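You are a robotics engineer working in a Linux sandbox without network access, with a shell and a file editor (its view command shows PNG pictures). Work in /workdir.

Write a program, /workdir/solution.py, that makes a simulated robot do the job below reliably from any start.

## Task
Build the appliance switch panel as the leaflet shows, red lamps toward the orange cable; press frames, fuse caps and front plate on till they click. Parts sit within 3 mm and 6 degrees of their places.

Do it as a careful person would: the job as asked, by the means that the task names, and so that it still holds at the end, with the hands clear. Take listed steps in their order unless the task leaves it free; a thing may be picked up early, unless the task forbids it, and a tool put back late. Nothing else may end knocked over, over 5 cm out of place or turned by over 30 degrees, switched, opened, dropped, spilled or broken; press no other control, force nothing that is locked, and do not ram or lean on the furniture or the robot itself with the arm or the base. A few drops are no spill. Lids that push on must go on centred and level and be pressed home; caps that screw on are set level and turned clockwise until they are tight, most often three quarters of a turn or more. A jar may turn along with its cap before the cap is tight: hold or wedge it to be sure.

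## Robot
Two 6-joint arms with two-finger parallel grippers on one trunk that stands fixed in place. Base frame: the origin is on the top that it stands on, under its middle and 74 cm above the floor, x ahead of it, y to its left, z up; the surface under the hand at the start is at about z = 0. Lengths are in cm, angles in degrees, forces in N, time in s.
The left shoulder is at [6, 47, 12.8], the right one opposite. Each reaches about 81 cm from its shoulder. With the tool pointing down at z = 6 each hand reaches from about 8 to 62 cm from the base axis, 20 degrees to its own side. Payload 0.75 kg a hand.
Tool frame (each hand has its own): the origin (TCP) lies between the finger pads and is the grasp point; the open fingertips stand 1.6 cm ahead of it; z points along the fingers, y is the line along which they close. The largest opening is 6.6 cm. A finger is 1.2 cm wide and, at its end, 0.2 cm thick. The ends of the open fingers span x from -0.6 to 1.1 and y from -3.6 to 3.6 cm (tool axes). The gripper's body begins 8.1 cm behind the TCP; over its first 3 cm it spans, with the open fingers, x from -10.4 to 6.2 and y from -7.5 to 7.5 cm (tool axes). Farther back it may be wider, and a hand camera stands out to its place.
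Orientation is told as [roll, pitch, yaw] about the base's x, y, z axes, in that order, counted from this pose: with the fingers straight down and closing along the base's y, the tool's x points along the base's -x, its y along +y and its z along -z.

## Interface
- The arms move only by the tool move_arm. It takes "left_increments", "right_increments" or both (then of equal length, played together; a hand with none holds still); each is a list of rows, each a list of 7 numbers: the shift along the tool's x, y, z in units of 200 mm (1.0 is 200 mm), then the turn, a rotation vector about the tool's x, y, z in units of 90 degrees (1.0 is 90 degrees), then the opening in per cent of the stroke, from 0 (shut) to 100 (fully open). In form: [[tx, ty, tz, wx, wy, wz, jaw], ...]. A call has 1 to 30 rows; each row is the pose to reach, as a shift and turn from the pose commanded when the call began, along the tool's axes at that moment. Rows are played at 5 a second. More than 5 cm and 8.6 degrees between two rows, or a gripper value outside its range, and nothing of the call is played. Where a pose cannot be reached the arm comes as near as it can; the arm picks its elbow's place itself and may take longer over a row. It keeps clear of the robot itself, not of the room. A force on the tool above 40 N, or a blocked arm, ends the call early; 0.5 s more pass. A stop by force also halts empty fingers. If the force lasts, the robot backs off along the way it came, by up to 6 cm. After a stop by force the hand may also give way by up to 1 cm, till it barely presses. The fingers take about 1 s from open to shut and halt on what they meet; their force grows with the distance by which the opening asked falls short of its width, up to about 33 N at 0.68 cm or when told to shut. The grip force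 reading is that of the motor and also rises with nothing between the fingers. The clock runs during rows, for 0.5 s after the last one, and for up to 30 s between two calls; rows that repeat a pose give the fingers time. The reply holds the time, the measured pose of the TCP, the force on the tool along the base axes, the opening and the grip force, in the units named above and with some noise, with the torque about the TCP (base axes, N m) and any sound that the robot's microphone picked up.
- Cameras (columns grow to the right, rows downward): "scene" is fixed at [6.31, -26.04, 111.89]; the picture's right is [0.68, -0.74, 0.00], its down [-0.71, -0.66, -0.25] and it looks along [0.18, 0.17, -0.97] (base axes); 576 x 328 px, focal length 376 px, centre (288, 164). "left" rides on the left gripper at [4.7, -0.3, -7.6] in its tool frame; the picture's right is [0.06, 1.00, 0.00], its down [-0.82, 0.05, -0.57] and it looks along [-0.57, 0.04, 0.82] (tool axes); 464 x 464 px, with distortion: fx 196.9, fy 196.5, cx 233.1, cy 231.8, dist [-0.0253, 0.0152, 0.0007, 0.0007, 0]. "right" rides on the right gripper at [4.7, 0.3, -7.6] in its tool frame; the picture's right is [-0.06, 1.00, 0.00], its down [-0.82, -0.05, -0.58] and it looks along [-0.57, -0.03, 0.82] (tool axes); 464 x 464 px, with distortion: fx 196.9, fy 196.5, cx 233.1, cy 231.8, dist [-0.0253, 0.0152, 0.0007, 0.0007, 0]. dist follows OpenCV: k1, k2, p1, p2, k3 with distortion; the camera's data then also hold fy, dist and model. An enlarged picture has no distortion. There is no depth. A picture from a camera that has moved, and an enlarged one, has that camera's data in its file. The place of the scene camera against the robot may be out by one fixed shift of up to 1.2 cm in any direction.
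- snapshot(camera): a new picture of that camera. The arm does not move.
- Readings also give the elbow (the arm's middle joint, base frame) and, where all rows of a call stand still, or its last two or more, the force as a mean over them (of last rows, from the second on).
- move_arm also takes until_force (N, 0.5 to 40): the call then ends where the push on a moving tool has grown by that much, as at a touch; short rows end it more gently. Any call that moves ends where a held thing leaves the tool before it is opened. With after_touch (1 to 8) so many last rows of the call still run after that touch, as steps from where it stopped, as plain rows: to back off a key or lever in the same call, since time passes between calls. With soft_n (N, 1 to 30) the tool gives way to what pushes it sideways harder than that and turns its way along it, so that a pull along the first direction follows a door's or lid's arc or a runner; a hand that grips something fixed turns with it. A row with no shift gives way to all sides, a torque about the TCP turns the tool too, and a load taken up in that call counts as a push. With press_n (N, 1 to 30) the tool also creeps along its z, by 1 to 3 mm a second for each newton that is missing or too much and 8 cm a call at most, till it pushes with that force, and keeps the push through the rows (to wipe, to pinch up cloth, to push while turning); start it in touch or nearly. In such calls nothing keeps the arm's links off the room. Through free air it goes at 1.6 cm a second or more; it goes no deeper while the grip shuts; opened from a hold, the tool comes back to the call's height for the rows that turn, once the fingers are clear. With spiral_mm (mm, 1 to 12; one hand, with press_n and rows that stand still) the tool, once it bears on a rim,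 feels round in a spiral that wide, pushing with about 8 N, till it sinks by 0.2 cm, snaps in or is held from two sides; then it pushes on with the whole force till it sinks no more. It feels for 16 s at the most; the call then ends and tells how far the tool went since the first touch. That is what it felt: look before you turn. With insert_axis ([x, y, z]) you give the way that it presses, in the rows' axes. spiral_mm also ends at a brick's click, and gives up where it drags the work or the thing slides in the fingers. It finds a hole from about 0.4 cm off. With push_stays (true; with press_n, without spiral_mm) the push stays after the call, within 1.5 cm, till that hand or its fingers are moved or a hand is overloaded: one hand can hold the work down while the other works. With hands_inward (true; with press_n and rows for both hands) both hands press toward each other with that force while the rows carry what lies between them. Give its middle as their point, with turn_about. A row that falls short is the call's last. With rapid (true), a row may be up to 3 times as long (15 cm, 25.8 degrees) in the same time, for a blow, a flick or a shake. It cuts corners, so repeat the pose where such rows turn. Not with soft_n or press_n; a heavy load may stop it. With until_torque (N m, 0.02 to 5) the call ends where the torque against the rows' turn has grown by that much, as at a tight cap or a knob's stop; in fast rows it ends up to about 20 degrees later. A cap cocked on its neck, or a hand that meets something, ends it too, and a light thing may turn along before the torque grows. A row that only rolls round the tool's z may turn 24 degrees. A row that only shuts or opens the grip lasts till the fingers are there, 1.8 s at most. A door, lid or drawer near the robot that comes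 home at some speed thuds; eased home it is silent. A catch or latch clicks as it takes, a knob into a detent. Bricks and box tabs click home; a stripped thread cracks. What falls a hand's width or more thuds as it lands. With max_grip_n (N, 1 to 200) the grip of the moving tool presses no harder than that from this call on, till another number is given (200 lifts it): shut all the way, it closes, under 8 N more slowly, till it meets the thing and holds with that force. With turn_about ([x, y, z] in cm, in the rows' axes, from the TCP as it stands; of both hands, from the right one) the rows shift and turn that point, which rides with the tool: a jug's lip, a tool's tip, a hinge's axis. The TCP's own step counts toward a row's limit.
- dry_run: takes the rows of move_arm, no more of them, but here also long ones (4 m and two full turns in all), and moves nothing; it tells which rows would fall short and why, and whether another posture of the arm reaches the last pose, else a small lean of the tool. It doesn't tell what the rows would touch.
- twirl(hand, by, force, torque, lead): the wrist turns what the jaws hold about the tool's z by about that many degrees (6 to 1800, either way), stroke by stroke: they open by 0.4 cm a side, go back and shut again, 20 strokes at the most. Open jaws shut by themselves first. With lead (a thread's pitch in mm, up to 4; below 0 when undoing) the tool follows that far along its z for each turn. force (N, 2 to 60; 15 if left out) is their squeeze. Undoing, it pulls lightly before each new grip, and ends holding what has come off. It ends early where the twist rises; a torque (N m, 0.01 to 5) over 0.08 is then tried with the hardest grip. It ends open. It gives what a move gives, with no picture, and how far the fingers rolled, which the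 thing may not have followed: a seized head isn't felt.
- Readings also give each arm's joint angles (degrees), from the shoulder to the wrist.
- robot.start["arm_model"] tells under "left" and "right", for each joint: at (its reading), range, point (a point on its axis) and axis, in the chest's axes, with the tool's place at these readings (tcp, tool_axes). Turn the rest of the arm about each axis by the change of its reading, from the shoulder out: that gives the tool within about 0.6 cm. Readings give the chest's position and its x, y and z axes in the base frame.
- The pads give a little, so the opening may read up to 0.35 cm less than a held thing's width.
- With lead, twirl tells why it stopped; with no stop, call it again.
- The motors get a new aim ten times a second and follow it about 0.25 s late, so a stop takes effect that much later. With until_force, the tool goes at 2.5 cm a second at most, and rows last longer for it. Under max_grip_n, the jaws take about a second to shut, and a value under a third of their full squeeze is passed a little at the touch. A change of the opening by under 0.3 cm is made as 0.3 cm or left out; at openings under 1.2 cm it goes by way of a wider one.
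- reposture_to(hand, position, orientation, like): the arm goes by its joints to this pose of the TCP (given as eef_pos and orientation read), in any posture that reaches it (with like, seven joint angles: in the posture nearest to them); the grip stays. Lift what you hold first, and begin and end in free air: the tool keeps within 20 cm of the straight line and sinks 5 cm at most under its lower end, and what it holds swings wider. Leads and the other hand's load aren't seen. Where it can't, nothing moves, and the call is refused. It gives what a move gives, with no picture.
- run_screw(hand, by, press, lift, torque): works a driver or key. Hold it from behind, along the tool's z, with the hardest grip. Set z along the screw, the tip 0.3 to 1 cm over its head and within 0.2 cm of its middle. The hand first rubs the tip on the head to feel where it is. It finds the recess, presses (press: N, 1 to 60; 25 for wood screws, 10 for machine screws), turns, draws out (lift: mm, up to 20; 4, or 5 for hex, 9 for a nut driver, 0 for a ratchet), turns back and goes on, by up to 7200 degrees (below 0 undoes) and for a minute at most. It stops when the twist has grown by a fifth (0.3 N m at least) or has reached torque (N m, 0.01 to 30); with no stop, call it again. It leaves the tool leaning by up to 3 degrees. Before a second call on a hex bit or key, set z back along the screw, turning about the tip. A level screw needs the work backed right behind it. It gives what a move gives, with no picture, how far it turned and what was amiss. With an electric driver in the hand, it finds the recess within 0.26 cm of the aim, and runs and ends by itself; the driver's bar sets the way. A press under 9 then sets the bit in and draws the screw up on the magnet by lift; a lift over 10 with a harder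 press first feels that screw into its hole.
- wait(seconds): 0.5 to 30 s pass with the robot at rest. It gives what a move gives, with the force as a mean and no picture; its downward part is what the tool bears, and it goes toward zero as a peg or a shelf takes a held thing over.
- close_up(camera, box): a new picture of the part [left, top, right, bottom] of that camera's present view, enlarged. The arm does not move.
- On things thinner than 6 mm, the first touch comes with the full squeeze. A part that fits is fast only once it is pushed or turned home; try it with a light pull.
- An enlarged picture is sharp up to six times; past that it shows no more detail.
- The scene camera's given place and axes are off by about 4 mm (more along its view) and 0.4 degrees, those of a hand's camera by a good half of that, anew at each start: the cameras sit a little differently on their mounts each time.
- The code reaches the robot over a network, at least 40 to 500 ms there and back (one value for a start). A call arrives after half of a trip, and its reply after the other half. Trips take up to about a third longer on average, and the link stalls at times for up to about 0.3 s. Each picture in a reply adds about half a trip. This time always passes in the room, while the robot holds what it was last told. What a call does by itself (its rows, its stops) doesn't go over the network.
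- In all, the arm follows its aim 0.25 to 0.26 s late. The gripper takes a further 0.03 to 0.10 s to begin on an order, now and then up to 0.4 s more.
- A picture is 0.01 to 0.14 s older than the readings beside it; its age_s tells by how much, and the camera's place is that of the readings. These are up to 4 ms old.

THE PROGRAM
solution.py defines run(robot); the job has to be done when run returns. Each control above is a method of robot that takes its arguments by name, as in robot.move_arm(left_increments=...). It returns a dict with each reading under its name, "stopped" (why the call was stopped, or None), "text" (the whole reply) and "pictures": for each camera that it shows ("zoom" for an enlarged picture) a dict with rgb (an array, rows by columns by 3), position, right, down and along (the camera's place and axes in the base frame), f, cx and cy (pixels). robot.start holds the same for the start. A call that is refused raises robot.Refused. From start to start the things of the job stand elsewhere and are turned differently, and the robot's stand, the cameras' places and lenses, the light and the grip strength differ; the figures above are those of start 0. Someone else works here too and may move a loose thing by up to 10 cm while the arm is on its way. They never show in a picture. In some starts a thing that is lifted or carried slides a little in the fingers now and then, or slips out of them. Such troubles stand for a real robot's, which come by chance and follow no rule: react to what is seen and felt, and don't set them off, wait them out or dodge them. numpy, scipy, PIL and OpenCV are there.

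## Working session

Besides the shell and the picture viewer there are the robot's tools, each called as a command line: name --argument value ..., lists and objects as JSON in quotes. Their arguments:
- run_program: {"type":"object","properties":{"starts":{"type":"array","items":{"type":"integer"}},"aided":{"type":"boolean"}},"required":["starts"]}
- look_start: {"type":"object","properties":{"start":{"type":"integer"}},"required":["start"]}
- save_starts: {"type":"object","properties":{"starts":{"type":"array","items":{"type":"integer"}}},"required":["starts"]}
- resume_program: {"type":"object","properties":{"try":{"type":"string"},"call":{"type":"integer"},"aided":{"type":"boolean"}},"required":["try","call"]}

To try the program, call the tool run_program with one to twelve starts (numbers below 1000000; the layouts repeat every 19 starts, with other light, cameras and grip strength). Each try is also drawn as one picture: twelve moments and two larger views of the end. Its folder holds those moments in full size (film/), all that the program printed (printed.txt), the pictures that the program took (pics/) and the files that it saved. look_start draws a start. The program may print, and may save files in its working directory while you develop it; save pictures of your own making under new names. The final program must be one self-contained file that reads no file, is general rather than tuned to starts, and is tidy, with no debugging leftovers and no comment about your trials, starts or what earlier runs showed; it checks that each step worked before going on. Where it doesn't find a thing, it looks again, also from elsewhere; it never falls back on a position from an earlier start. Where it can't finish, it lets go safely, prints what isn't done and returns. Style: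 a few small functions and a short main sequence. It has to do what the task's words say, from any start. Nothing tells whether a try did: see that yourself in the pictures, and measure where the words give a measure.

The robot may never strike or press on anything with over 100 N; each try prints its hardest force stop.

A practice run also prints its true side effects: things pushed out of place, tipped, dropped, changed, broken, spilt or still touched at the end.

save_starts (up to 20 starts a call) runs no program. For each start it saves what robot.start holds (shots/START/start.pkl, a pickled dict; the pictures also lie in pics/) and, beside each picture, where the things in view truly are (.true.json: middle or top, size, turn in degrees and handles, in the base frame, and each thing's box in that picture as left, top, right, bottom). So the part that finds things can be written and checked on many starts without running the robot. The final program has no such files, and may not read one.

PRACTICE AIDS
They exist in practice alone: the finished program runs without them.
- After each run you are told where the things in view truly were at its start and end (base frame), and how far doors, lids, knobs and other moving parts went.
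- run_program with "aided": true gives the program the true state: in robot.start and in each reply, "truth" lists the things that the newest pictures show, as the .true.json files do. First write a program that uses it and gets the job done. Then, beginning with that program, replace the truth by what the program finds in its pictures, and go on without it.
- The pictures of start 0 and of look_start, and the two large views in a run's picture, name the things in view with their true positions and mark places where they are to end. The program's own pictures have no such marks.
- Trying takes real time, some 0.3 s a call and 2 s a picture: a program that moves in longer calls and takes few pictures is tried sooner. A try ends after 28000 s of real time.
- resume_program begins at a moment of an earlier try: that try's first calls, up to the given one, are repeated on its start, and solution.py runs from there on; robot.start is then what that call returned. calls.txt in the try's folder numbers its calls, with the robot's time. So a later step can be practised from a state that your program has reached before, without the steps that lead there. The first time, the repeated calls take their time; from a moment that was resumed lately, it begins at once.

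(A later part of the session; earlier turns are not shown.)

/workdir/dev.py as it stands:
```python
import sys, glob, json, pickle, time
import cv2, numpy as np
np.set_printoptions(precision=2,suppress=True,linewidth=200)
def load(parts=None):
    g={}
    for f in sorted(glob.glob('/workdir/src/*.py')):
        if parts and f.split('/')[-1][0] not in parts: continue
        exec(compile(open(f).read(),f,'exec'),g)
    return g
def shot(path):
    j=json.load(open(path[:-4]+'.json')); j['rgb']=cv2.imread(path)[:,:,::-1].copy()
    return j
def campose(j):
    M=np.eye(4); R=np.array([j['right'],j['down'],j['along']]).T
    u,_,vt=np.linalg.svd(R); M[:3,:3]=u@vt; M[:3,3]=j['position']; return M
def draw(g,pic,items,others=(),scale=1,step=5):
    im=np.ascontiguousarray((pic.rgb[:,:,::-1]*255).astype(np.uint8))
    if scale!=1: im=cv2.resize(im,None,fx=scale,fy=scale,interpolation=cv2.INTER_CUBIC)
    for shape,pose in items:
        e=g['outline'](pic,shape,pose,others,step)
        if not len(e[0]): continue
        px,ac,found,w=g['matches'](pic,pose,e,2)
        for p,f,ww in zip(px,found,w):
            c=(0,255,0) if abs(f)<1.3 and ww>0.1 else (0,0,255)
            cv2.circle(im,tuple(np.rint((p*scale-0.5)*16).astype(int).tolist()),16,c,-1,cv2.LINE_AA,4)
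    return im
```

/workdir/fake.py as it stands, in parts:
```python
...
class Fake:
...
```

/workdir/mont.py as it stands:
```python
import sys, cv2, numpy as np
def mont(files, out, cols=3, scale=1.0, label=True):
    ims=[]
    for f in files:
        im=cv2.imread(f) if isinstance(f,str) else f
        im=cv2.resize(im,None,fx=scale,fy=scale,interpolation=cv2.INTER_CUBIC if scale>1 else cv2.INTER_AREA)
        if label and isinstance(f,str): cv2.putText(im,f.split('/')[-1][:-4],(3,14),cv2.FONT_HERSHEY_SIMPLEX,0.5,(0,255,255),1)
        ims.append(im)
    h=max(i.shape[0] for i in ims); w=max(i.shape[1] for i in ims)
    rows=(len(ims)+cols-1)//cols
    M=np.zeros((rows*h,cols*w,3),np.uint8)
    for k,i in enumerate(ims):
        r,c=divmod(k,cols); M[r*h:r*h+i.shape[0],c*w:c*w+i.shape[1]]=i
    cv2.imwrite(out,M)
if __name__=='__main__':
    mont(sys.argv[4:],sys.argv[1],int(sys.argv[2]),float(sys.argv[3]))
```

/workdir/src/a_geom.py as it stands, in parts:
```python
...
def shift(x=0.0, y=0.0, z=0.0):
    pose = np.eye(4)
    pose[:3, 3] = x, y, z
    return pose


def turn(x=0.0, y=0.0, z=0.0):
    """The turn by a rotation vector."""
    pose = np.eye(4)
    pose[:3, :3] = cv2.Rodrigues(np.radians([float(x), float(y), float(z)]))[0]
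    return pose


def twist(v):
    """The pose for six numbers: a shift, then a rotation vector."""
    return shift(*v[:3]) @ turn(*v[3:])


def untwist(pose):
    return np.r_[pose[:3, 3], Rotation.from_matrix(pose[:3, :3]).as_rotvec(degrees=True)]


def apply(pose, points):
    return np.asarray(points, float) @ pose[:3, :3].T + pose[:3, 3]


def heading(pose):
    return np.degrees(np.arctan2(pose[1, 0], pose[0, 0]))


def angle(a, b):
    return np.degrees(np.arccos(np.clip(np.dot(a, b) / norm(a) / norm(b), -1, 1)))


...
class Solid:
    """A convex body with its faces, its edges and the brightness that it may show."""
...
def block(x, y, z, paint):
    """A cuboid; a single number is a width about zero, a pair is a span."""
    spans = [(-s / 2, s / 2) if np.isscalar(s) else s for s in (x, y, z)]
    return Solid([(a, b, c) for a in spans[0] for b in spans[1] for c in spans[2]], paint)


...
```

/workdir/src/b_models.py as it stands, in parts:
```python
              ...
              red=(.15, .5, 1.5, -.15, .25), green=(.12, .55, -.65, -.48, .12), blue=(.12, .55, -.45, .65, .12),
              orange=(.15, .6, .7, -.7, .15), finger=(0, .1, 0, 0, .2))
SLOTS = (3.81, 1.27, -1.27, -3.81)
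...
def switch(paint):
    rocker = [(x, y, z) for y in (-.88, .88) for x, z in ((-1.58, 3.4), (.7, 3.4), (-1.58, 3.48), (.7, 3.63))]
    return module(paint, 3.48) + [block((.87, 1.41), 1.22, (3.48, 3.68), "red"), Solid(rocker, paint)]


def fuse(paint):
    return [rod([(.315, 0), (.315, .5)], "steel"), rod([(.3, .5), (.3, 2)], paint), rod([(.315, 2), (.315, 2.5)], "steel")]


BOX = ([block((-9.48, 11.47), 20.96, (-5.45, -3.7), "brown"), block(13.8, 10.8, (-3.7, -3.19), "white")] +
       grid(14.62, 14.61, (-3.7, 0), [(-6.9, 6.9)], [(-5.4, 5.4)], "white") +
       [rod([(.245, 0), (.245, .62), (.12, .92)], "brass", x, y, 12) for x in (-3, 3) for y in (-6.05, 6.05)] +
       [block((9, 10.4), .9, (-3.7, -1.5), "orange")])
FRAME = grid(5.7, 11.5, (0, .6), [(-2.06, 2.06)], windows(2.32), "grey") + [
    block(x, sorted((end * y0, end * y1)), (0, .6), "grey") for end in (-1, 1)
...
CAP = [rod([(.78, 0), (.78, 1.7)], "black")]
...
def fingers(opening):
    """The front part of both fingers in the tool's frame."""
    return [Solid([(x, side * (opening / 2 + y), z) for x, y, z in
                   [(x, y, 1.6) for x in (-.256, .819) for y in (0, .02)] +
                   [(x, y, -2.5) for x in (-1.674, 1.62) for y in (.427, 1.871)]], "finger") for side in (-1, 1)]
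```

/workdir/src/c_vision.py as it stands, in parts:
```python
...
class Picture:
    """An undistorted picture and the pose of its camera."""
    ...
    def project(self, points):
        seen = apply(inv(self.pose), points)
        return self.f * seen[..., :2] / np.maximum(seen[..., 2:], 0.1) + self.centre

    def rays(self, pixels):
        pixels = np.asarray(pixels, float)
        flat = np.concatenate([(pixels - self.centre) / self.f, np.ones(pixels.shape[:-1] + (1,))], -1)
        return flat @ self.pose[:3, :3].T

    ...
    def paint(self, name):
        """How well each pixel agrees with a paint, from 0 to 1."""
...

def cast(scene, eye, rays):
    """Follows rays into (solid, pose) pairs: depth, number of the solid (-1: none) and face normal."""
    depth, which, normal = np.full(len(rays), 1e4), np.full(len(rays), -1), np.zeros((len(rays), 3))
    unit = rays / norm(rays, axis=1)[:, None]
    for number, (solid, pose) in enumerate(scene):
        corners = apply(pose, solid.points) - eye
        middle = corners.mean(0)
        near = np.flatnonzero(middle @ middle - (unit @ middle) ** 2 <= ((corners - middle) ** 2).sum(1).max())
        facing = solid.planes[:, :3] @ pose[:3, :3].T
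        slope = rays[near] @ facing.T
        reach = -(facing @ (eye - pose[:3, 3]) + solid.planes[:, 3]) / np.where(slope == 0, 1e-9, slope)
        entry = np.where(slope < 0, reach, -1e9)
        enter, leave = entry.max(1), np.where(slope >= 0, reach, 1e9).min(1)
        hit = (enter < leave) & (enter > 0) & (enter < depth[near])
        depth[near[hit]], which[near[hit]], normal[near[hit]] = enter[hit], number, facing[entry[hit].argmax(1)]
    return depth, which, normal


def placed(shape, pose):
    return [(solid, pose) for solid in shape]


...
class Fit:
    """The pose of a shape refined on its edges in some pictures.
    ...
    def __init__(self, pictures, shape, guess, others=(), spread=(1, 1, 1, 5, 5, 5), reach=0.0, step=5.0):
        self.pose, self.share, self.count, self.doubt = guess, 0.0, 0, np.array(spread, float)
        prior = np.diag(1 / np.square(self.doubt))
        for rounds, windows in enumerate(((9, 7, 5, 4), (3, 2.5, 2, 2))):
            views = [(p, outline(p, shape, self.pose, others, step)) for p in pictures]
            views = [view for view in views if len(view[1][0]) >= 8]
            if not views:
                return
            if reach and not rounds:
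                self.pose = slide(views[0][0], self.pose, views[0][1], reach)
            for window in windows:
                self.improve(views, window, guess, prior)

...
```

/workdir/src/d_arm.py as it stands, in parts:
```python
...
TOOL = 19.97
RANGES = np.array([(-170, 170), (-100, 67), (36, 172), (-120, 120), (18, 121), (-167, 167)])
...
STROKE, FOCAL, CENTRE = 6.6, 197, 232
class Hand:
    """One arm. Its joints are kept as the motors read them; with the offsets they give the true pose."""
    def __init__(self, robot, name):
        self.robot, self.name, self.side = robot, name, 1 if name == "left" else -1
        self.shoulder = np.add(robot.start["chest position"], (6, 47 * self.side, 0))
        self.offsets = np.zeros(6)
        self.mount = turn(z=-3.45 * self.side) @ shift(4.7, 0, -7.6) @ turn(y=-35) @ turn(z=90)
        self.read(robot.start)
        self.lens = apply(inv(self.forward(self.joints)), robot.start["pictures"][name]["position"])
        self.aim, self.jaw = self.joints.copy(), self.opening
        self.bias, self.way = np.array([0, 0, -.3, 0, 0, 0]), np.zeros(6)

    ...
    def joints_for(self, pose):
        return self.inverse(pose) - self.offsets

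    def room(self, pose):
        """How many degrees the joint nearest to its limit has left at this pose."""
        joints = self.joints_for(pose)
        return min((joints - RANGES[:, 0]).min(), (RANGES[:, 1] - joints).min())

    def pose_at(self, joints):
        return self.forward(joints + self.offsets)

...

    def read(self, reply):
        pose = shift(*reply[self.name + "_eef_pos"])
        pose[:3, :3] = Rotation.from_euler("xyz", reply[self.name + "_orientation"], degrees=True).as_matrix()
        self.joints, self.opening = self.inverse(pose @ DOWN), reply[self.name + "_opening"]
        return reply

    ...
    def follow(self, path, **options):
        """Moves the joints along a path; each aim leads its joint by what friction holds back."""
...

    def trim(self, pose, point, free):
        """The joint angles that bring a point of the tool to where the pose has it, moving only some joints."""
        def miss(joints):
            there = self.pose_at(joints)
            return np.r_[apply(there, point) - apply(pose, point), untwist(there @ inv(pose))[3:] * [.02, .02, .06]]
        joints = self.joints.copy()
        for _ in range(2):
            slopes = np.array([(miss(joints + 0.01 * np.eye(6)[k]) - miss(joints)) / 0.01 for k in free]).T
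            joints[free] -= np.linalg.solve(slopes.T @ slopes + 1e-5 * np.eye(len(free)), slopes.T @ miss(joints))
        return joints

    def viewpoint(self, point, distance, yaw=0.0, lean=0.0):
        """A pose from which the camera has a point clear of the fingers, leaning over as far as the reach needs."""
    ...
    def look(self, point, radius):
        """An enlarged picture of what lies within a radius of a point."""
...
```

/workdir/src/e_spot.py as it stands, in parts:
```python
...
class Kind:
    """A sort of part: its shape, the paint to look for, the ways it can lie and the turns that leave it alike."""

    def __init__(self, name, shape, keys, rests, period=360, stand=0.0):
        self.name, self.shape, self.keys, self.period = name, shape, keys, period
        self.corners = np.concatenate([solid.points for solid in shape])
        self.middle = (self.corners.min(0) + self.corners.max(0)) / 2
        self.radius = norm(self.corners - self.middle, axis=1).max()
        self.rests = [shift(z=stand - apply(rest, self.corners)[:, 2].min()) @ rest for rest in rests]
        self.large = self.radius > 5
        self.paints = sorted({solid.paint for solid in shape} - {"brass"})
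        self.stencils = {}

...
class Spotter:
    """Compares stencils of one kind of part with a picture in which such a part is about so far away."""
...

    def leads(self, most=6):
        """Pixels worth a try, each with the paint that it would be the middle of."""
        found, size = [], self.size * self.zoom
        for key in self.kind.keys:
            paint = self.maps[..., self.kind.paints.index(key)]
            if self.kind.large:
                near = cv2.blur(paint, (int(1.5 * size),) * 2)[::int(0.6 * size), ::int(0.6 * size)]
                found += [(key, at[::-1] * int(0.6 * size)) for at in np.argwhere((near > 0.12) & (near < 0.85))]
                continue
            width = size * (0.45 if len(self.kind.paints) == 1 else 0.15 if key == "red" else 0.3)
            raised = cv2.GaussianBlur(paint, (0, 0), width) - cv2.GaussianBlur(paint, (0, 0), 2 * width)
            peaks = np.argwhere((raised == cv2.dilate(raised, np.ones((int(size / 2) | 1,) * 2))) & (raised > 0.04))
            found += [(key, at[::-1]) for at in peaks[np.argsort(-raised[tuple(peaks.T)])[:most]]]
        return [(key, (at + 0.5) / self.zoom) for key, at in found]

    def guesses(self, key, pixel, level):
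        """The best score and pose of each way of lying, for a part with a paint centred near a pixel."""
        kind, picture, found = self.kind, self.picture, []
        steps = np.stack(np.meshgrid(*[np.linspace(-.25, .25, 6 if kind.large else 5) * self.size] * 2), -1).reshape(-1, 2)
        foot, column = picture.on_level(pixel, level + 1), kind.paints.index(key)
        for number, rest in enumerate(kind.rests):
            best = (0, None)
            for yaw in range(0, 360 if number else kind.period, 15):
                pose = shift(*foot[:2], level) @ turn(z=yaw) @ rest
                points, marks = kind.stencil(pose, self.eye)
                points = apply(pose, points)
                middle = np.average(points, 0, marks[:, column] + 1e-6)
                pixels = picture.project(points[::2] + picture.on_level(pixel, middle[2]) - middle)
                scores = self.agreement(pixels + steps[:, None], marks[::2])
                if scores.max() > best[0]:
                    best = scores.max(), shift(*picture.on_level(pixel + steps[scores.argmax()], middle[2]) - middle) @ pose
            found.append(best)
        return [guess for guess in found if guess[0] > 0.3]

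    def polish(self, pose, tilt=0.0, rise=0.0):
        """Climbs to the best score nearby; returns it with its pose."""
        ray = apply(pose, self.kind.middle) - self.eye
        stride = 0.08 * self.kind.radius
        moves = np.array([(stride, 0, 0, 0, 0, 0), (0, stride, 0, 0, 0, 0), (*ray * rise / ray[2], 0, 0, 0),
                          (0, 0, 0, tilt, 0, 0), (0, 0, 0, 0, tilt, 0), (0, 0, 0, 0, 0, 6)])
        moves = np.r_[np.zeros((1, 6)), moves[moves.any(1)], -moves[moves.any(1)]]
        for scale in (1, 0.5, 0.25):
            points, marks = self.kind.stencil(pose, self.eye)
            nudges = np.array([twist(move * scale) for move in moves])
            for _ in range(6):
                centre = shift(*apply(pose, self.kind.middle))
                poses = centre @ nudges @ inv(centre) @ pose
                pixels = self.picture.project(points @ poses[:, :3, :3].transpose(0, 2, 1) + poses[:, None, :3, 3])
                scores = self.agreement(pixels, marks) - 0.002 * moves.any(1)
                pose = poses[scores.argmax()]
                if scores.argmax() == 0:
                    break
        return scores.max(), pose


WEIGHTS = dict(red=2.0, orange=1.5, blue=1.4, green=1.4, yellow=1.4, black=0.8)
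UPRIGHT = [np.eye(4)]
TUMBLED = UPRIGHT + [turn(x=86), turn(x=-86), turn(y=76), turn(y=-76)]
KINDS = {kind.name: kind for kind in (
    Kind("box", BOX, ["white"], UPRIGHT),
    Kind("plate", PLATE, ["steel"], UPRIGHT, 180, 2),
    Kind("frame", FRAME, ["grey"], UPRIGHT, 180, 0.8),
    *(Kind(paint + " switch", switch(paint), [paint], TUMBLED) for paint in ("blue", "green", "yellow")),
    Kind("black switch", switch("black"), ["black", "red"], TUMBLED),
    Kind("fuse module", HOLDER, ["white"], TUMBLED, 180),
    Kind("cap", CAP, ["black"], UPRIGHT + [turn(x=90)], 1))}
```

```bash
cd /workdir; python3 - <<'E'
s=open('src/e_spot.py').read()
s=s.replace('''self.paints = sorted({solid.paint for solid in shape} - {"brass"})''','''self.paints = sorted(({solid.paint for solid in shape} | set(foils)) - {"brass"})''')
s=s.replace("period=360, stand=0.0):","period=360, stand=0.0, foils=()):")
s=s.replace('''Kind("black switch", switch("black"), ["black", "red"], TUMBLED),''','''Kind("black switch", switch("black"), ["black", "red"], TUMBLED, foils=("blue", "green", "yellow")),''')
s=s.replace('''    Kind("cap", CAP, ["black"], UPRIGHT + [turn(x=90)], 1))}''','''    Kind("cap", CAP, ["black"], UPRIGHT + [turn(x=90)], 1))}''')
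s=s.replace('''    def polish(self, pose, tilt=0.0, rise=0.0):
        """Climbs to the best score nearby; returns it with its pose."""
        ray = apply(pose, self.kind.middle) - self.eye
        stride = 0.08 * self.kind.radius
''','''    def polish(self, pose):
        """Climbs to the best score nearby; returns it with its pose."""
        ray = apply(pose, self.kind.middle) - self.eye
        stride, rise = 0.08 * self.kind.radius, 0.7 * self.kind.large
        tilt = 8 if self.kind.rests is TUMBLED or len(self.kind.rests) > 2 else 0
''')
s=s.replace("8 if self.kind.rests is TUMBLED or len(self.kind.rests) > 2 else 0","8 if len(self.kind.rests) > 2 else 0")
s=s.replace('''

WEIGHTS =''','''
    def best(self, level_at, wanted, most):
        """Scores and poses of the likeliest parts, among the pixels that are wanted."""
        guesses = [guess for key, pixel in self.leads() if wanted(pixel)
                   for guess in self.guesses(key, pixel, level_at(pixel))]
        guesses.sort(key=lambda guess: -guess[0])
        return sorted((self.polish(pose) for _, pose in guesses[:most]), key=lambda guess: -guess[0])


WEIGHTS =''')
open('src/e_spot.py','w').write(s)
s=open('src/d_arm.py').read()
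s=s.replace("self.mount = turn(z=-3.45","self.mount = self.nominal = turn(z=-3.45")
s=s.replace('''    def trim(self''','''    def within_reach(self, pose):
        """Joint angles for a pose, or for one nearer to the middle of the arm's reach."""
        outward = (pose[:3, 3] - TOOL * pose[:3, 2] - self.shoulder) * [1, 1, 0]
        inward = outward * (40 / norm(outward) - 1)
        options = [shift(*inward * share) @ pose for share in np.arange(0, 1.01, 0.05)]
        best = next((p for p in options if self.room(p) > 0), pose)
        return np.clip(self.joints_for(best), *RANGES.T)

    def travel(self, pose, height=16.0):
        """Goes up, across at no less than a height, and down to a pose."""
        start = self.pose
        ends = [[self.within_reach(shift(z=rise) @ p) for rise in np.linspace(0, max(height - p[2, 3], 0), 4)]
                for p in (start, pose)]
        across = []
        for joints in np.linspace(ends[0][-1], ends[1][-1], 8)[1:-1]:
            there = self.pose_at(joints)
            across.append(self.within_reach(shift(z=max(height - there[2, 3], 0)) @ there))
        path = [self.joints] + ends[0][1:] + across + ends[1][::-1]
        return self.follow([b for a, b in zip(path, path[1:]) if np.abs(b - a).max() > 0.01] or path[-1:])

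    def trim(self''')
open('src/d_arm.py','w').write(s)
E
cat > src/f_world.py <<'E'
# ---------------------------------------------------------------- what lies where

BOX_HEIGHT = 6.65
ON_BOX = [block((-60, 60), 160, (-9, -6.65), "any"), block((-14, 18), 88, (-6.65, -5.45), "wood"),
          Solid([(18.6 + x + 0.79 * z, y, z - 6.65) for x in (-1.2, 9) for y in (-22, 22) for z in (0, 28)], "any")]
ON_BASE = [rod([(6, 0), (6, 3)], "finger"), rod([(3, 3), (3, 110)], "finger"),
           rod([(11.5, 0), (11.5, 20)], "finger", 6, 47), rod([(11.5, 0), (11.5, 20)], "finger", 6, -47)]
TILES = [(x, y * side) for side in (1, -1) for x, y in ((39, 39), (19, 39), (19, 13), (39, 13))]
BOX_VIEWS = ((0, 0, 25), (-90, 20, 25), (0, 30, 25), (90, 10, 25), (0, 0, 16))
DOUBTS = np.r_[5, 5, .2, 10, np.tile([2, .7, .7, 3, 1.5, 4, .2, .2, .2, .25, .25, .25], 2)]


class Stuck(Exception):
    """A step cannot be done."""


class Part:
    def __init__(self, kind, pose):
        self.kind, self.pose, self.seated = kind, pose, False

    @property
    def middle(self):
        return apply(self.pose, self.kind.middle)


class World:
    """The two hands, the box and the parts that have been found."""

    def __init__(self, robot):
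        self.hands = [Hand(robot, "left"), Hand(robot, "right")]
        self.box, self.parts = Part(KINDS["box"], shift(33, 0, BOX_HEIGHT)), []

    def fixtures(self):
        return placed(ON_BOX + BOX, self.box.pose) + placed(ON_BASE, np.eye(4))

    def scene(self, but=()):
        return self.fixtures() + [item for part in self.parts if part not in but
                                  for item in placed(part.kind.shape, part.pose)]

    def ground(self, picture, pixel):
        """The point of the fixtures that a pixel shows."""
        eye, ray = picture.pose[:3, 3], picture.rays([pixel])
        return eye + ray[0] * min(cast(self.fixtures(), eye, ray)[0][0], 200)

    def use(self, hand):
        """Parks the other hand, out of this one's way."""
        for other in self.hands:
            park = shift(28, 42 * other.side, 25) @ DOWN
            if other is not hand and norm(other.pose[:3, 3] - park[:3, 3]) > 4:
                other.travel(park, 22)
        return hand

    def nearest_hand(self, point):
        return min(self.hands, key=lambda hand: norm(hand.shoulder - point))

    def find_box(self):
        kind = self.box.kind
        for x, y in [(33, 0)] + TILES:
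            hand = self.use(self.nearest_hand((x, y, 0)))
            hand.travel(hand.viewpoint((x, y, 5), 38), 22)
            picture = hand.look((x, y, 5), 22)
            spotter = Spotter(picture, kind, norm(picture.pose[:3, 3] - (x, y, 5)))
            for _, pose in spotter.best(lambda pixel: BOX_HEIGHT - 5.45, lambda pixel: True, 4)[:1]:
                fits = [Fit([picture], BOX, pose @ turn(z=yaw), hand.fingers(), (2, 2, 2, 5, 5, 5), 1.5)
                        for yaw in (0, 90, 180, 270)]
                fit = max(fits, key=lambda fit: fit.share + picture.most("orange", apply(fit.pose, CABLE), 0.6))
                note("box", [round(f.share, 2) for f in fits], [picture.most("orange", apply(f.pose, CABLE), 0.6) for f in fits])
                if fit.share > 0.45:
                    self.box.pose = shift(*fit.pose[:2, 3], BOX_HEIGHT) @ turn(z=heading(fit.pose))
                    return
        raise Stuck("the switch box was not found")

    def calibrate(self):
        """Learns each arm's joint offsets and camera mount from several views of the box and of the fingers."""
        start, sights = self.box.pose, []
        for hand in self.hands:
            self.use(hand)
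            seen = 0
            for yaw, lean, distance in BOX_VIEWS + BOX_VIEWS:
                hand.jaw = STROKE if distance > 20 else 4
                hand.travel(hand.viewpoint(self.box.pose[:3, 3], distance, yaw, lean), 18 if seen > 2 else 22)
                picture = hand.look(self.box.pose[:3, 3], 11 if seen else 14)
                guess = Spotter(picture, self.box.kind, distance).polish(self.box.pose)[1] if not seen else self.box.pose
                for reach in (3, 0.6):
                    fit = Fit([picture], BOX, guess, hand.fingers(), (3, 3, 2, 5, 5, 5), reach)
                    guess = fit.pose
                note("calibrate", hand.name, yaw, lean, distance, round(fit.share, 2))
                if fit.share > 0.6:
                    sights.append((hand, hand.joints, inv(picture.pose) @ fit.pose))
                    seen += 1
                if distance < 20:
                    picture = hand.look(hand.pose[:3, 3], 4)
                    fit = Fit([picture], fingers(hand.opening), hand.pose, (), (.3,) * 6, 0.5)
                    note("fingers", round(fit.share, 2), untwist(inv(hand.pose) @ fit.pose))
                    sights += [(hand, None, inv(picture.pose) @ fit.pose @ shift(x=.06))] * int(fit.share > 0.65)
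                self.adjust(start, sights)
                if seen >= len(BOX_VIEWS):
                    break
            if seen < 3:
                raise Stuck("the box could not be measured")

    def adjust(self, start, sights):
        def misses(values):
            self.box.pose = start @ shift(*values[:3]) @ turn(z=values[3])
            for hand, own in zip(self.hands, values[4:].reshape(2, 12)):
                hand.offsets, hand.mount = own[:6], hand.nominal @ twist(own[6:])
            return np.concatenate([values / DOUBTS] + [
                untwist(hand.mount @ seen) / (.04, .04, .05, .5, .5, .5) if joints is None else
                untwist(inv(self.box.pose) @ hand.pose_at(joints) @ hand.mount @ seen) / (.03, .03, .04, .12, .12, .08)
                for hand, joints, seen in sights])
        misses(least_squares(misses, np.zeros(28), loss="soft_l1", f_scale=2, x_scale=DOUBTS, xtol=1e-4).x)

    def recognise(self, hand, kind, guess, but=(), margin=1.0):
        """Looks closely for a part near a guess; returns its pose and how well it agrees with the picture."""
        middle = apply(guess, kind.middle)
        picture = hand.look(middle, 1.3 * kind.radius + margin)
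        spotter = Spotter(picture, kind, norm(middle - picture.pose[:3, 3]))
        near = picture.project(middle), spotter.size * (0.6 + margin / kind.radius)
        options = [spotter.polish(guess)] + spotter.best(lambda pixel: self.ground(picture, pixel)[2],
                                                         lambda pixel: norm(pixel - near[0]) < near[1], 4)[:2]
        others, results = self.scene(but) + hand.fingers(), []
        for score, pose in options:
            upright = kind.period == 1 and pose[2, 2] > 0.9
            spread = (.6, .6, .15, 1, 1, .1) if upright else (.6, .6, .6, 6, 6, 6)
            fit = Fit([picture], kind.shape, pose, others, spread, 0.15 * kind.radius)
            results.append((spotter.score(fit.pose), fit.share, fit.pose))
        score, share, pose = max(results, key=lambda result: result[0] + result[1])
        note("recognise", kind.name, apply(pose, kind.middle), round(angle(pose[:3, 2], (0, 0, 1))), round(heading(pose)), f"{score:.2f} {share:.2f}", picture=picture, guess=guess, found=pose, kind=kind.name, fingers=(hand.opening, hand.pose))
        return pose, min(score, share)

    def taken(self, kind, point):
        """Whether a known part is at a point, so that no part of this kind can be."""
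        def inside(part):
            low, high = part.kind.corners.min(0) - 0.3, part.kind.corners.max(0) + 0.3
            local = apply(inv(part.pose), point)
            return np.all((local > low) & (local < high)) or (part.kind is kind and norm(point - part.middle) < 0.7 * kind.radius)
        return any(inside(part) for part in self.parts)

    def missing(self):
        return [kind for kind, count in ((KINDS[name], count) for name, count in KIT.items())
                if sum(part.kind is kind for part in self.parts) < count]

    def scan(self, hand, point, radius):
        """Adds the missing parts that the hand sees within a radius of a point."""
        picture = hand.look(point, radius)
        eye = picture.pose[:3, 3]
        note("scan", point, picture=picture, fingers=(hand.opening, hand.pose))
        for kind in self.missing():
            scene = self.scene() + hand.fingers()
            def free(pixel):
                return cast(scene, eye, picture.rays([pixel]))[1][0] in (0, 1, 3)
            spotter = Spotter(picture, kind, norm(eye - point))
            tried = []
            for score, guess in spotter.best(lambda pixel: self.ground(picture, pixel)[2], free, 10):
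                middle = apply(guess, kind.middle)
                if (score < 0.5 or kind not in self.missing() or self.taken(kind, middle) or
                        any(norm(middle - other) < 0.7 * kind.radius for other in tried)):
                    continue
                tried.append(middle)
                pose, quality = self.recognise(hand, kind, guess)
                if quality > 0.55 and not self.taken(kind, apply(pose, kind.middle)):
                    self.parts.append(Part(kind, pose))

    def survey(self):
        for x, y in TILES:
            hand = self.use(self.nearest_hand((x, y, 0)))
            hand.jaw = STROKE
            hand.travel(hand.viewpoint((x, y, 2), 38), 22)
            self.scan(hand, np.array((x, y, 2)), 16.5)


KIT = {"plate": 1, "frame": 2, "blue switch": 1, "green switch": 1, "yellow switch": 1, "fuse module": 4,
       "black switch": 1, "cap": 4}
E
python3 - <<'E'
s=open('/workdir/src/d_arm.py').read()
s=s.replace('''    def read(self, reply):''','''    def fingers(self):
        return placed(fingers(self.opening), self.pose)

    def read(self, reply):''')
open('/workdir/src/d_arm.py','w').write(s)
s=open('/workdir/src/c_vision.py').read()
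s=s.replace('''

def cast(''','''
    def most(self, name, point, radius):
        """The best agreement with a paint within a radius of a point."""
        (x, y), span = self.project(point), radius * self.f / norm(point - self.pose[:3, 3])
        top, bottom, left, right = np.clip([y - span, y + span + 1, x - span, x + span + 1], 0, None).astype(int)
        return float(self.paint(name)[top:bottom, left:right].max(initial=0))


def cast(''',1)
open('/workdir/src/c_vision.py','w').write(s)
s=open('/workdir/src/b_models.py').read()
s=s.replace("FRAME = grid","CABLE = (9.7, 0, -1.7)\nFRAME = grid",1)
open('/workdir/src/b_models.py','w').write(s)
s=open('/workdir/dev.py').read()
s+='''
NOTES=[]
def note(*a,**k):
    """dev log: text to log.txt, pictures to notes/"""
    import os
    txt=' '.join(str(np.round(x,2)) if isinstance(x,(np.ndarray,np.floating,float)) else str(x) for x in a)
    if 'picture' in k:
        p=k.pop('picture'); os.makedirs('notes',exist_ok=True); n=len(os.listdir('notes'))
        k.update(jpg=cv2.imencode('.png',(p.rgb*255+.5).astype(np.uint8))[1],f=p.f,cx=p.centre[0],cy=p.centre[1],pose=p.pose,text=txt)
        pickle.dump(k,open(f'notes/{n:03d}.pkl','wb')); txt+=f' #{n}'
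    open('log.txt','a').write(txt+'\\n')
def getnote(g,run,n):
    k=pickle.load(open(f'{run}/notes/{n:03d}.pkl','rb')); k['rgb']=cv2.imdecode(k['jpg'],1)
    return g['Picture'](k,k['pose']),k
'''
s=s.replace("    g={}\n","    g={'note':note}\n")
open('/workdir/dev.py','w').write(s)
E
cat > solution.py <<'E'
import sys; sys.path.insert(0,'/workdir')
import os; os.environ['OMP_NUM_THREADS']='1'; os.environ['OPENBLAS_NUM_THREADS']='1'
from dev import *
import traceback
g=load(); globals().update(g); cv2.setNumThreads(1)
def run(robot):
    t=time.process_time()
    try:
        w=World(robot); w.find_box(); w.calibrate()
        note('cpu',time.process_time()-t, w.box.pose[:3,3], *[h.offsets for h in w.hands])
        w.survey()
        print('missing',[k.name for k in w.missing()],'cpu',round(time.process_time()-t))
        pickle.dump((w.box.pose,[(h.offsets,h.mount) for h in w.hands],[(p.kind.name,p.pose) for p in w.parts]),open('world.pkl','wb'))
        h=w.use(w.hands[1]); X=apply(w.box.pose,(-10.5,-21.5,-3.6))
        for lean,yaw,d in((0,0,38),(25,0,30),(35,-90,16),(35,180,16)):
            P=h.viewpoint(X,d,yaw,lean)
            if P is None: continue
            h.travel(P); note('rack',picture=h.look(X,8))
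    except Exception:
        note(traceback.format_exc()); print('crash',traceback.format_exc()[-300:])
E
mkdir -p /tmp/x_start1; cd /tmp/x_start1; python3 -c "
import sys; sys.path.insert(0,'/workdir')
import solution, fake
solution.run(fake.Fake(2))"; tail -20 log.txt
```

```text
crash raceback (most recent call last):
  File "/workdir/solution.py", line 9, in run
    w=World(robot); w.find_box(); w.calibrate()
                    ~~~~~~~~~~^^
  File "/workdir/src/f_world.py", line 71, in find_box
    raise Stuck("the switch box was not found")
Stuck: the switch box was not found

Traceback (most recent call last):
  File "/workdir/solution.py", line 9, in run
    w=World(robot); w.find_box(); w.calibrate()
                    ~~~~~~~~~~^^
  File "/workdir/src/f_world.py", line 71, in find_box
    raise Stuck("the switch box was not found")
Stuck: the switch box was not found
```

run_program --starts '[4]'

```text
start 4: the program ran to its end; ended at 129 s after 82 calls; force stops 0; side effects: none; picture: runs/018_start4/film.png
truly, at the start (base frame, cm): fridge switch module middle [17.2, 25.3, 2.4], turned -63.0 degrees; fuse module middle [34.3, -9.0, 3.3], turned -86.0 degrees; cartridge fuse middle [23.0, -10.1, 2.5], turned -90.0 degrees; hood switch module middle [15.5, 11.8, 1.2], turned -156.0 degrees; fuse module middle [35.7, -14.8, 3.3], turned -116.0 degrees; cartridge fuse middle [23.0, -17.3, 2.5], turned -90.0 degrees; washer switch module middle [16.3, -6.5, 1.9], turned -62.0 degrees; fuse module middle [32.2, -24.0, 3.3], turned 170.0 degrees; cartridge fuse middle [23.0, -13.7, 2.5], turned -90.0 degrees; hob switch module middle [20.1, 33.7, 3.1], turned -86.0 degrees; fuse module middle [32.5, -34.4, 3.3], turned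 145.0 degrees; cartridge fuse middle [23.0, -20.9, 2.5], turned -90.0 degrees; grid frame middle [45.5, 27.0, 2.3], turned -90.0 degrees; grid frame middle [36.7, 27.0, 2.3], turned -90.0 degrees; fuse cap middle [27.7, -9.0, 2.1], turned -90.0 degrees; fuse cap middle [27.7, -14.2, 2.1], turned -90.0 degrees
truly, at the end (base frame, cm): fridge switch module middle [17.2, 25.3, 2.4], turned -63.0 degrees; fuse module middle [34.3, -9.0, 3.3], turned -86.0 degrees; cartridge fuse middle [23.0, -10.1, 2.5], turned -90.0 degrees; hood switch module middle [15.5, 11.8, 1.2], turned -156.0 degrees; fuse module middle [35.7, -14.8, 3.3], turned -116.0 degrees; cartridge fuse middle [23.0, -17.3, 2.5], turned -90.0 degrees; washer switch module middle [16.3, -6.5, 1.9], turned -62.0 degrees; fuse module middle [32.2, -24.0, 3.3], turned 170.0 degrees; cartridge fuse middle [23.0, -13.7, 2.5], turned -90.0 degrees; hob switch module middle [20.1, 33.7, 3.1], turned -86.0 degrees; fuse module middle [32.5, -34.4, 3.3], turned 145.0 degrees; cartridge fuse middle [23.0, -20.9, 2.5], turned -90.0 degrees; grid frame middle [45.5, 27.0, 2.3], turned -90.0 degrees; grid frame middle [36.7, 27.0, 2.3], turned -90.0 degrees; fuse cap middle [27.7, -9.0, 2.1], turned -90.0 degrees; fuse cap middle [27.7, -14.2, 2.1], turned -90.0 degrees
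missing ['green switch'] cpu 17
```

```bash
cd /workdir; cat runs/018_start4/log.txt; cat > nv.py <<'E'
"""dev: python3 nv.py run cols scale n1 n2 ... -> pics/m.png"""
import sys; sys.path.insert(0,'/workdir')
from dev import *
from mont import mont
g=load(); globals().update(g)
run=glob.glob('runs/'+sys.argv[1])[0]; ims=[]
for a in sys.argv[4:]:
    r=run
    if ':' in a: r,a=a.split(':'); r=glob.glob('runs/'+r)[0]
    p,k=getnote(g,r,int(a))
    oth=placed(fingers(k['fingers'][0]),k['fingers'][1]) if 'fingers' in k else []
    items=[(KINDS[k['kind']].shape,k['found'])] if 'found' in k else []
    items+=[(KINDS[n].shape,P) for n,P in k.get('items',[])]
    im=draw(g,p,items,oth,step=8); cv2.putText(im,a,(3,20),0,.7,(0,255,255),2); ims.append(im)
mont(ims,'pics/m.png',int(sys.argv[2]),float(sys.argv[3]))
E
```

```text
box [np.float64(0.84), np.float64(0.43), np.float64(0.69), np.float64(0.48)] [0.9999947547912598, 0.5549954175949097, 0.5223656892776489, 0.7090380191802979]
calibrate left 0 0 25 0.79
calibrate left -90 20 25 0.78
calibrate left 0 30 25 0.73
calibrate left 90 10 25 0.78
calibrate left 0 0 16 0.81
fingers 0.69 [ 0.05 -0.    0.08 -0.16  0.07  0.42]
calibrate right 0 0 25 0.8
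calibrate right -90 20 25 0.86
calibrate right 0 30 25 0.85
calibrate right 90 10 25 0.86
calibrate right 0 0 16 0.86
fingers 0.74 [-0.01  0.06  0.    0.06  0.09 -0.2 ]
cpu 6.38 [34.71  5.72  6.66] [ 1.45  0.22 -0.54 -4.35 -2.43 -3.95] [-1.63  0.21 -0.04  2.29 -1.12 -1.68]
scan [39 39  2] #0
recognise frame [46.69 26.72  2.11] 0 0 0.91 0.76 #1
recognise frame [37.81 26.79  2.32] 1 0 0.92 0.83 #2
recognise fuse module [54.05 62.53  1.14] 86 75 0.53 0.18 #3
recognise cap [40.61 50.73  0.8 ] 90 90 0.60 0.21 #4
recognise cap [32.38 50.74  0.76] 90 -90 0.56 0.27 #5
recognise cap [37.88 50.72  0.82] 90 90 0.51 0.22 #6
recognise cap [40.53 50.72  0.8 ] 90 90 0.59 0.20 #7
scan [19 39  2] #8
recognise blue switch [18.3  24.62  1.61] 19 26 0.85 0.63 #9
recognise yellow switch [21.21 33.4   3.28] 1 4 0.87 0.81 #10
recognise fuse module [39.19 55.03  1.24] 94 -153 0.56 0.00 #11
recognise fuse module [37.55 54.09  1.24] 93 28 0.55 0.00 #12
recognise cap [19.86 48.28  0.78] 90 -180 0.55 0.35 #13
recognise cap [26.05 50.62  0.79] 90 90 0.57 0.02 #14
recognise cap [19.83 26.78  0.8 ] 88 93 0.47 0.18 #15
scan [19 13  2] #16
recognise green switch [16.68 11.52  1.39] 84 -66 0.77 0.53 #17
recognise cap [20.23 -5.49  0.79] 92 28 0.52 0.23 #18
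scan [39 13  2] #19
recognise cap [43.28  5.12  3.77] 90 12 0.60 0.22 #20
scan [ 39 -39   2] #21
recognise plate [ 45.82 -27.84   3.77] 0 0 0.69 0.84 #22
recognise fuse module [ 32.46 -24.27   3.07] 1 80 0.73 0.76 #23
recognise fuse module [ 33.22 -33.48   3.53] 82 168 0.53 0.29 #24
recognise fuse module [ 32.81 -34.77   3.29] 1 55 0.76 0.65 #25
recognise cap [ 28.01 -25.01   2.13] 0 8 0.80 0.83 #26
recognise cap [ 52.28 -35.85   1.99] 90 0 0.66 0.38 #27
recognise cap [ 55.17 -30.2    0.78] 90 174 0.50 0.02 #28
scan [ 19 -39   2] #29
recognise cap [ 28.1  -19.44   2.06] 0 -3 0.72 0.92 #30
scan [ 19 -13   2] #31
recognise fuse module [ 36.66 -14.84   3.07] 0 154 0.89 0.80 #32
recognise fuse module [35.18 -9.01  3.24] 1 4 0.84 0.85 #33
recognise black switch [17.13 -6.55  2.15] 2 28 0.64 0.81 #34
recognise cap [28.51 -9.04  2.09] 0 -6 0.79 0.89 #35
recognise cap [ 28.51 -14.23   2.1 ] 0 3 0.77 0.91 #36
scan [ 39 -13   2] #37
rack #38
rack #39
rack #40
```

```bash
cd /workdir; python3 nv.py 018_start4 4 0.75 9 17 34 25 22 2 36 26 38 39 40 33
```

```text
(no output)
```

View /workdir/pics/m.png

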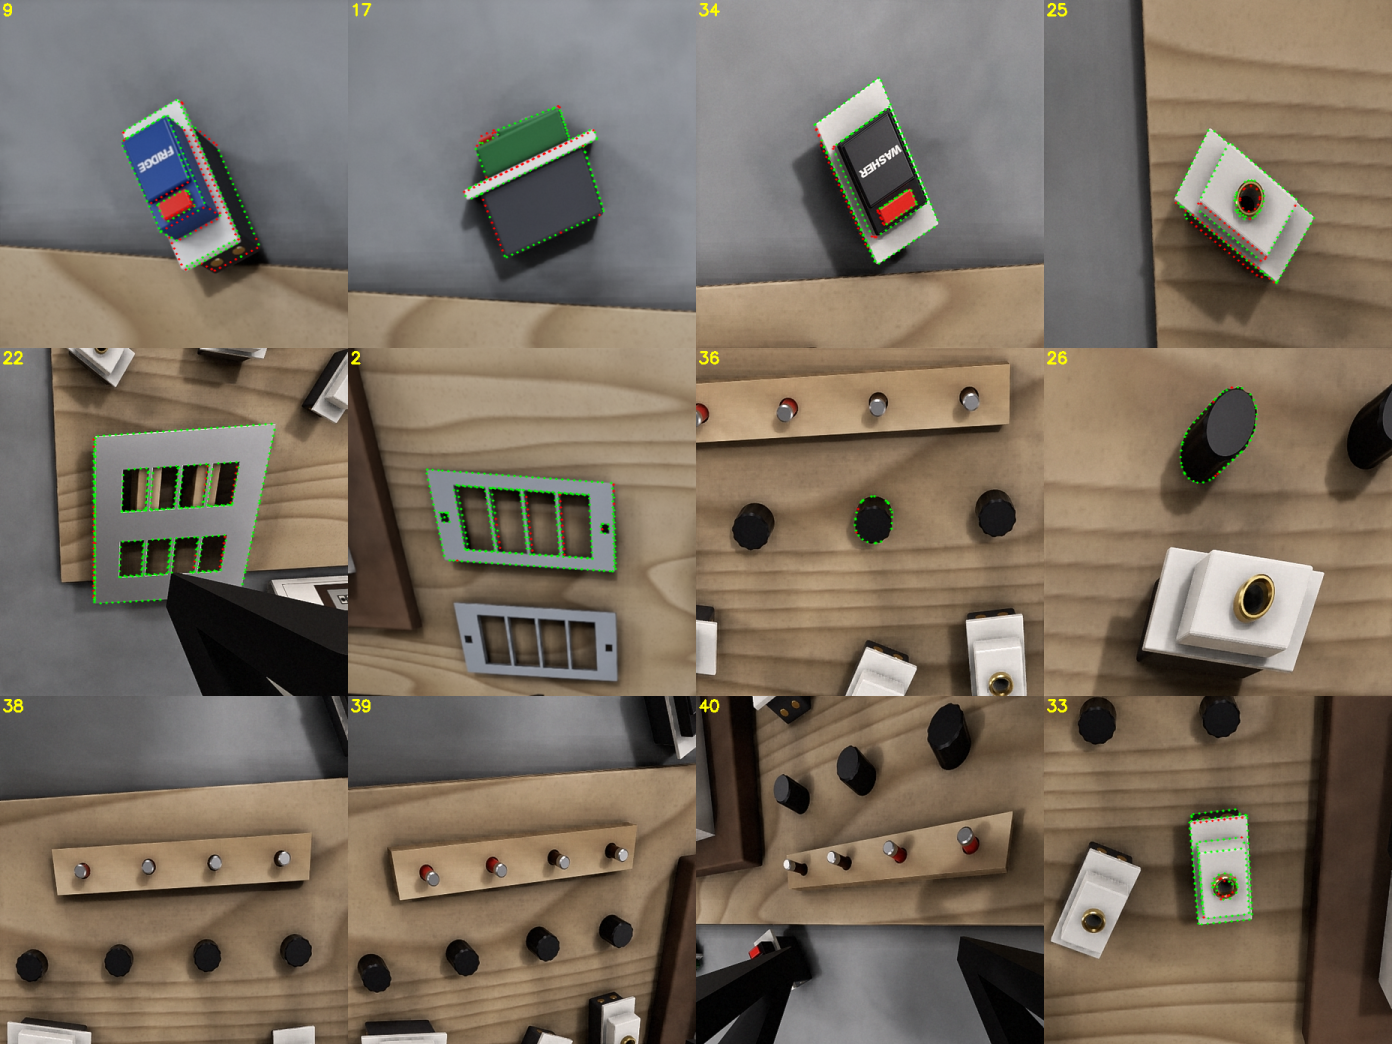

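```bash
cd /workdir; python3 - <<'E'
s=open('src/c_vision.py').read()
s=s.replace("for rounds, windows in enumerate(((9, 7, 5, 4), (3, 2.5, 2, 2))):","for rounds, windows in enumerate(((14, 11, 9), (7, 5, 4), (3, 2.5, 2, 2))[0 if reach else 1:]):")
open('src/c_vision.py','w').write(s)
s=open('src/b_models.py').read()
s=s.replace('''def fuse(paint):
    return [rod([(.315, 0), (.315, .5)], "steel"), rod([(.3, .5), (.3, 2)], paint), rod([(.315, 2), (.315, 2.5)], "steel")]


''','')
s=s.replace('CAP = [','''FUSE = [rod([(.315, 0), (.315, .5)], "steel"), rod([(.3, .5), (.3, 2)], "dark"), rod([(.315, 2), (.315, 2.5)], "steel")]
RACKED_FUSE = [rod([(.42, 1.19), (.42, 1.2)], "dark"), rod([(.3, 1.2), (.3, 2)], "dark"), FUSE[2]]
CAP = [''')
s=s.replace("finger=(0, .1, 0, 0, .2))","dark=(.002, .18, 0, 0, 3), finger=(0, .1, 0, 0, .2))")
open('src/b_models.py','w').write(s)
s=open('src/e_spot.py').read()
s=s.replace('''UPRIGHT + [turn(x=90)], 1))}''','''UPRIGHT + [turn(x=90)], 1),
    Kind("fuse", FUSE, ["steel"], [turn(x=90)], 1),
    Kind("racked fuse", RACKED_FUSE, ["steel"], UPRIGHT, 1, 1.2))}''')
s=s.replace("for yaw in range(0, 360 if number else kind.period, 15):","for yaw in range(0, kind.period if rest[2, 2] > 0.9 else 360, 15):")
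s=s.replace("for number, rest in enumerate(kind.rests):","for rest in kind.rests:")
s=s.replace("def leads(self, most=6):","def leads(self):")
s=s.replace("[:most]]]\n        return [(key","[:int(24 / self.kind.radius)]]]\n        return [(key")
open('src/e_spot.py','w').write(s)
E
cat > /tmp/det2.py <<'E'
import sys; sys.path.insert(0,'/workdir')
from dev import *
import collections
g=load(); globals().update(g)
YB=[-9,1,1,1,6,6,6,1,1,1,-9,-9,1,1,1,6,1,-9,-9]
k=KINDS['racked fuse']
for st in (0,2,3,4,6,7,8,9,10,11,12,13):
    box,log=pickle.load(open(f'/workdir/runs/017_start{st}/cal.pkl','rb')); t=time.time(); res=[]; bad=[]
    for l in log:
        if l['tag']!='tile': continue
        p=Picture(l,l['pose']); sc=placed(ON_BOX+BOX,box)+placed(ON_BASE,np.eye(4))+placed(fingers(6.6),l['tool'])
        sp=Spotter(p,k,norm(l['pose'][:3,3]-l['X']))
        for s,P in sp.best(lambda px:box[2,3]-5.45,lambda px:cast(sc,p.pose[:3,3],p.rays([px]))[1][0] in(0,1,3),10):
            c=apply(inv(box)@P,k.middle); i=(-c[1]-16.1)/3.6
            if abs(c[0]+10.5)<.8 and abs(i-round(i))<.25 and 0<=round(i)<4: res.append((round(i),s))
            elif s>.5: bad.append((round(s,2),*np.round(c[:2]).astype(int).tolist()))
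    print(st,round(time.time()-t,1),[[round(float(s),2) for j,s in res if j==i] for i in range(4)],len(bad),[(float(b[0]),)+b[1:] for b in sorted(bad)[::-1][:4]])
E
OMP_NUM_THREADS=1 python3 /tmp/det2.py
```

```text
0 0.6 [[0.78, 0.79], [0.85, 0.79], [0.81, 0.75], [0.73]] 32 [(0.6, 15, -25), (0.59, -1, -22), (0.58, 12, -22), (0.58, -1, -14)]
2 0.6 [[0.74], [0.74], [0.78, 0.7], [0.78, 0.72]] 27 [(0.6, -4, 23), (0.58, 5, -24), (0.57, 8, -37), (0.57, 1, -23)]
3 0.6 [[0.75], [0.73], [0.77, 0.67], [0.76, 0.7]] 26 [(0.6, 1, -19), (0.6, -3, -29), (0.58, -2, -14), (0.56, 0, -20)]
4 0.5 [[0.75], [0.69], [0.66], [0.73, 0.68]] 23 [(0.6, -3, -32), (0.58, -1, -14), (0.57, 4, 23), (0.56, 3, -14)]
6 0.6 [[0.73], [0.71], [0.63], [0.7]] 23 [(0.56, 9, 18), (0.56, -1, -25), (0.56, -2, -20), (0.55, 9, 14)]
7 0.5 [[0.73], [0.76], [0.71, 0.73], [0.78, 0.72]] 26 [(0.6, -1, -25), (0.58, 9, -37), (0.57, 2, 21), (0.57, -10, 19)]
8 0.6 [[0.78], [0.76], [0.76, 0.73], [0.78, 0.73]] 31 [(0.59, -12, -2), (0.58, -2, -18), (0.58, -5, 31), (0.57, -1, -36)]
9 0.6 [[0.73], [0.72], [0.73, 0.67], [0.74, 0.69]] 27 [(0.57, 0, 28), (0.57, -4, -35), (0.55, -4, -34), (0.55, -8, 18)]
10 0.6 [[0.82, 0.76], [0.84, 0.79], [0.8, 0.76], [0.72]] 25 [(0.61, 0, 14), (0.6, -1, -22), (0.58, 2, -15), (0.58, -1, -12)]
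11 0.5 [[0.72, 0.71], [0.75, 0.7], [0.71, 0.68], [0.66, 0.69]] 22 [(0.58, 5, 25), (0.58, -1, -14), (0.57, 5, 17), (0.57, -4, -39)]
12 0.5 [[0.71], [0.74], [0.7], [0.74, 0.71]] 22 [(0.59, -2, -20), (0.59, -5, -38), (0.58, 12, -29), (0.58, -1, -27)]
13 0.6 [[0.7], [0.71], [0.76, 0.69], [0.74, 0.7]] 34 [(0.61, -3, -34), (0.57, -1, -25), (0.56, -11, 32), (0.55, 15, -39)]
```

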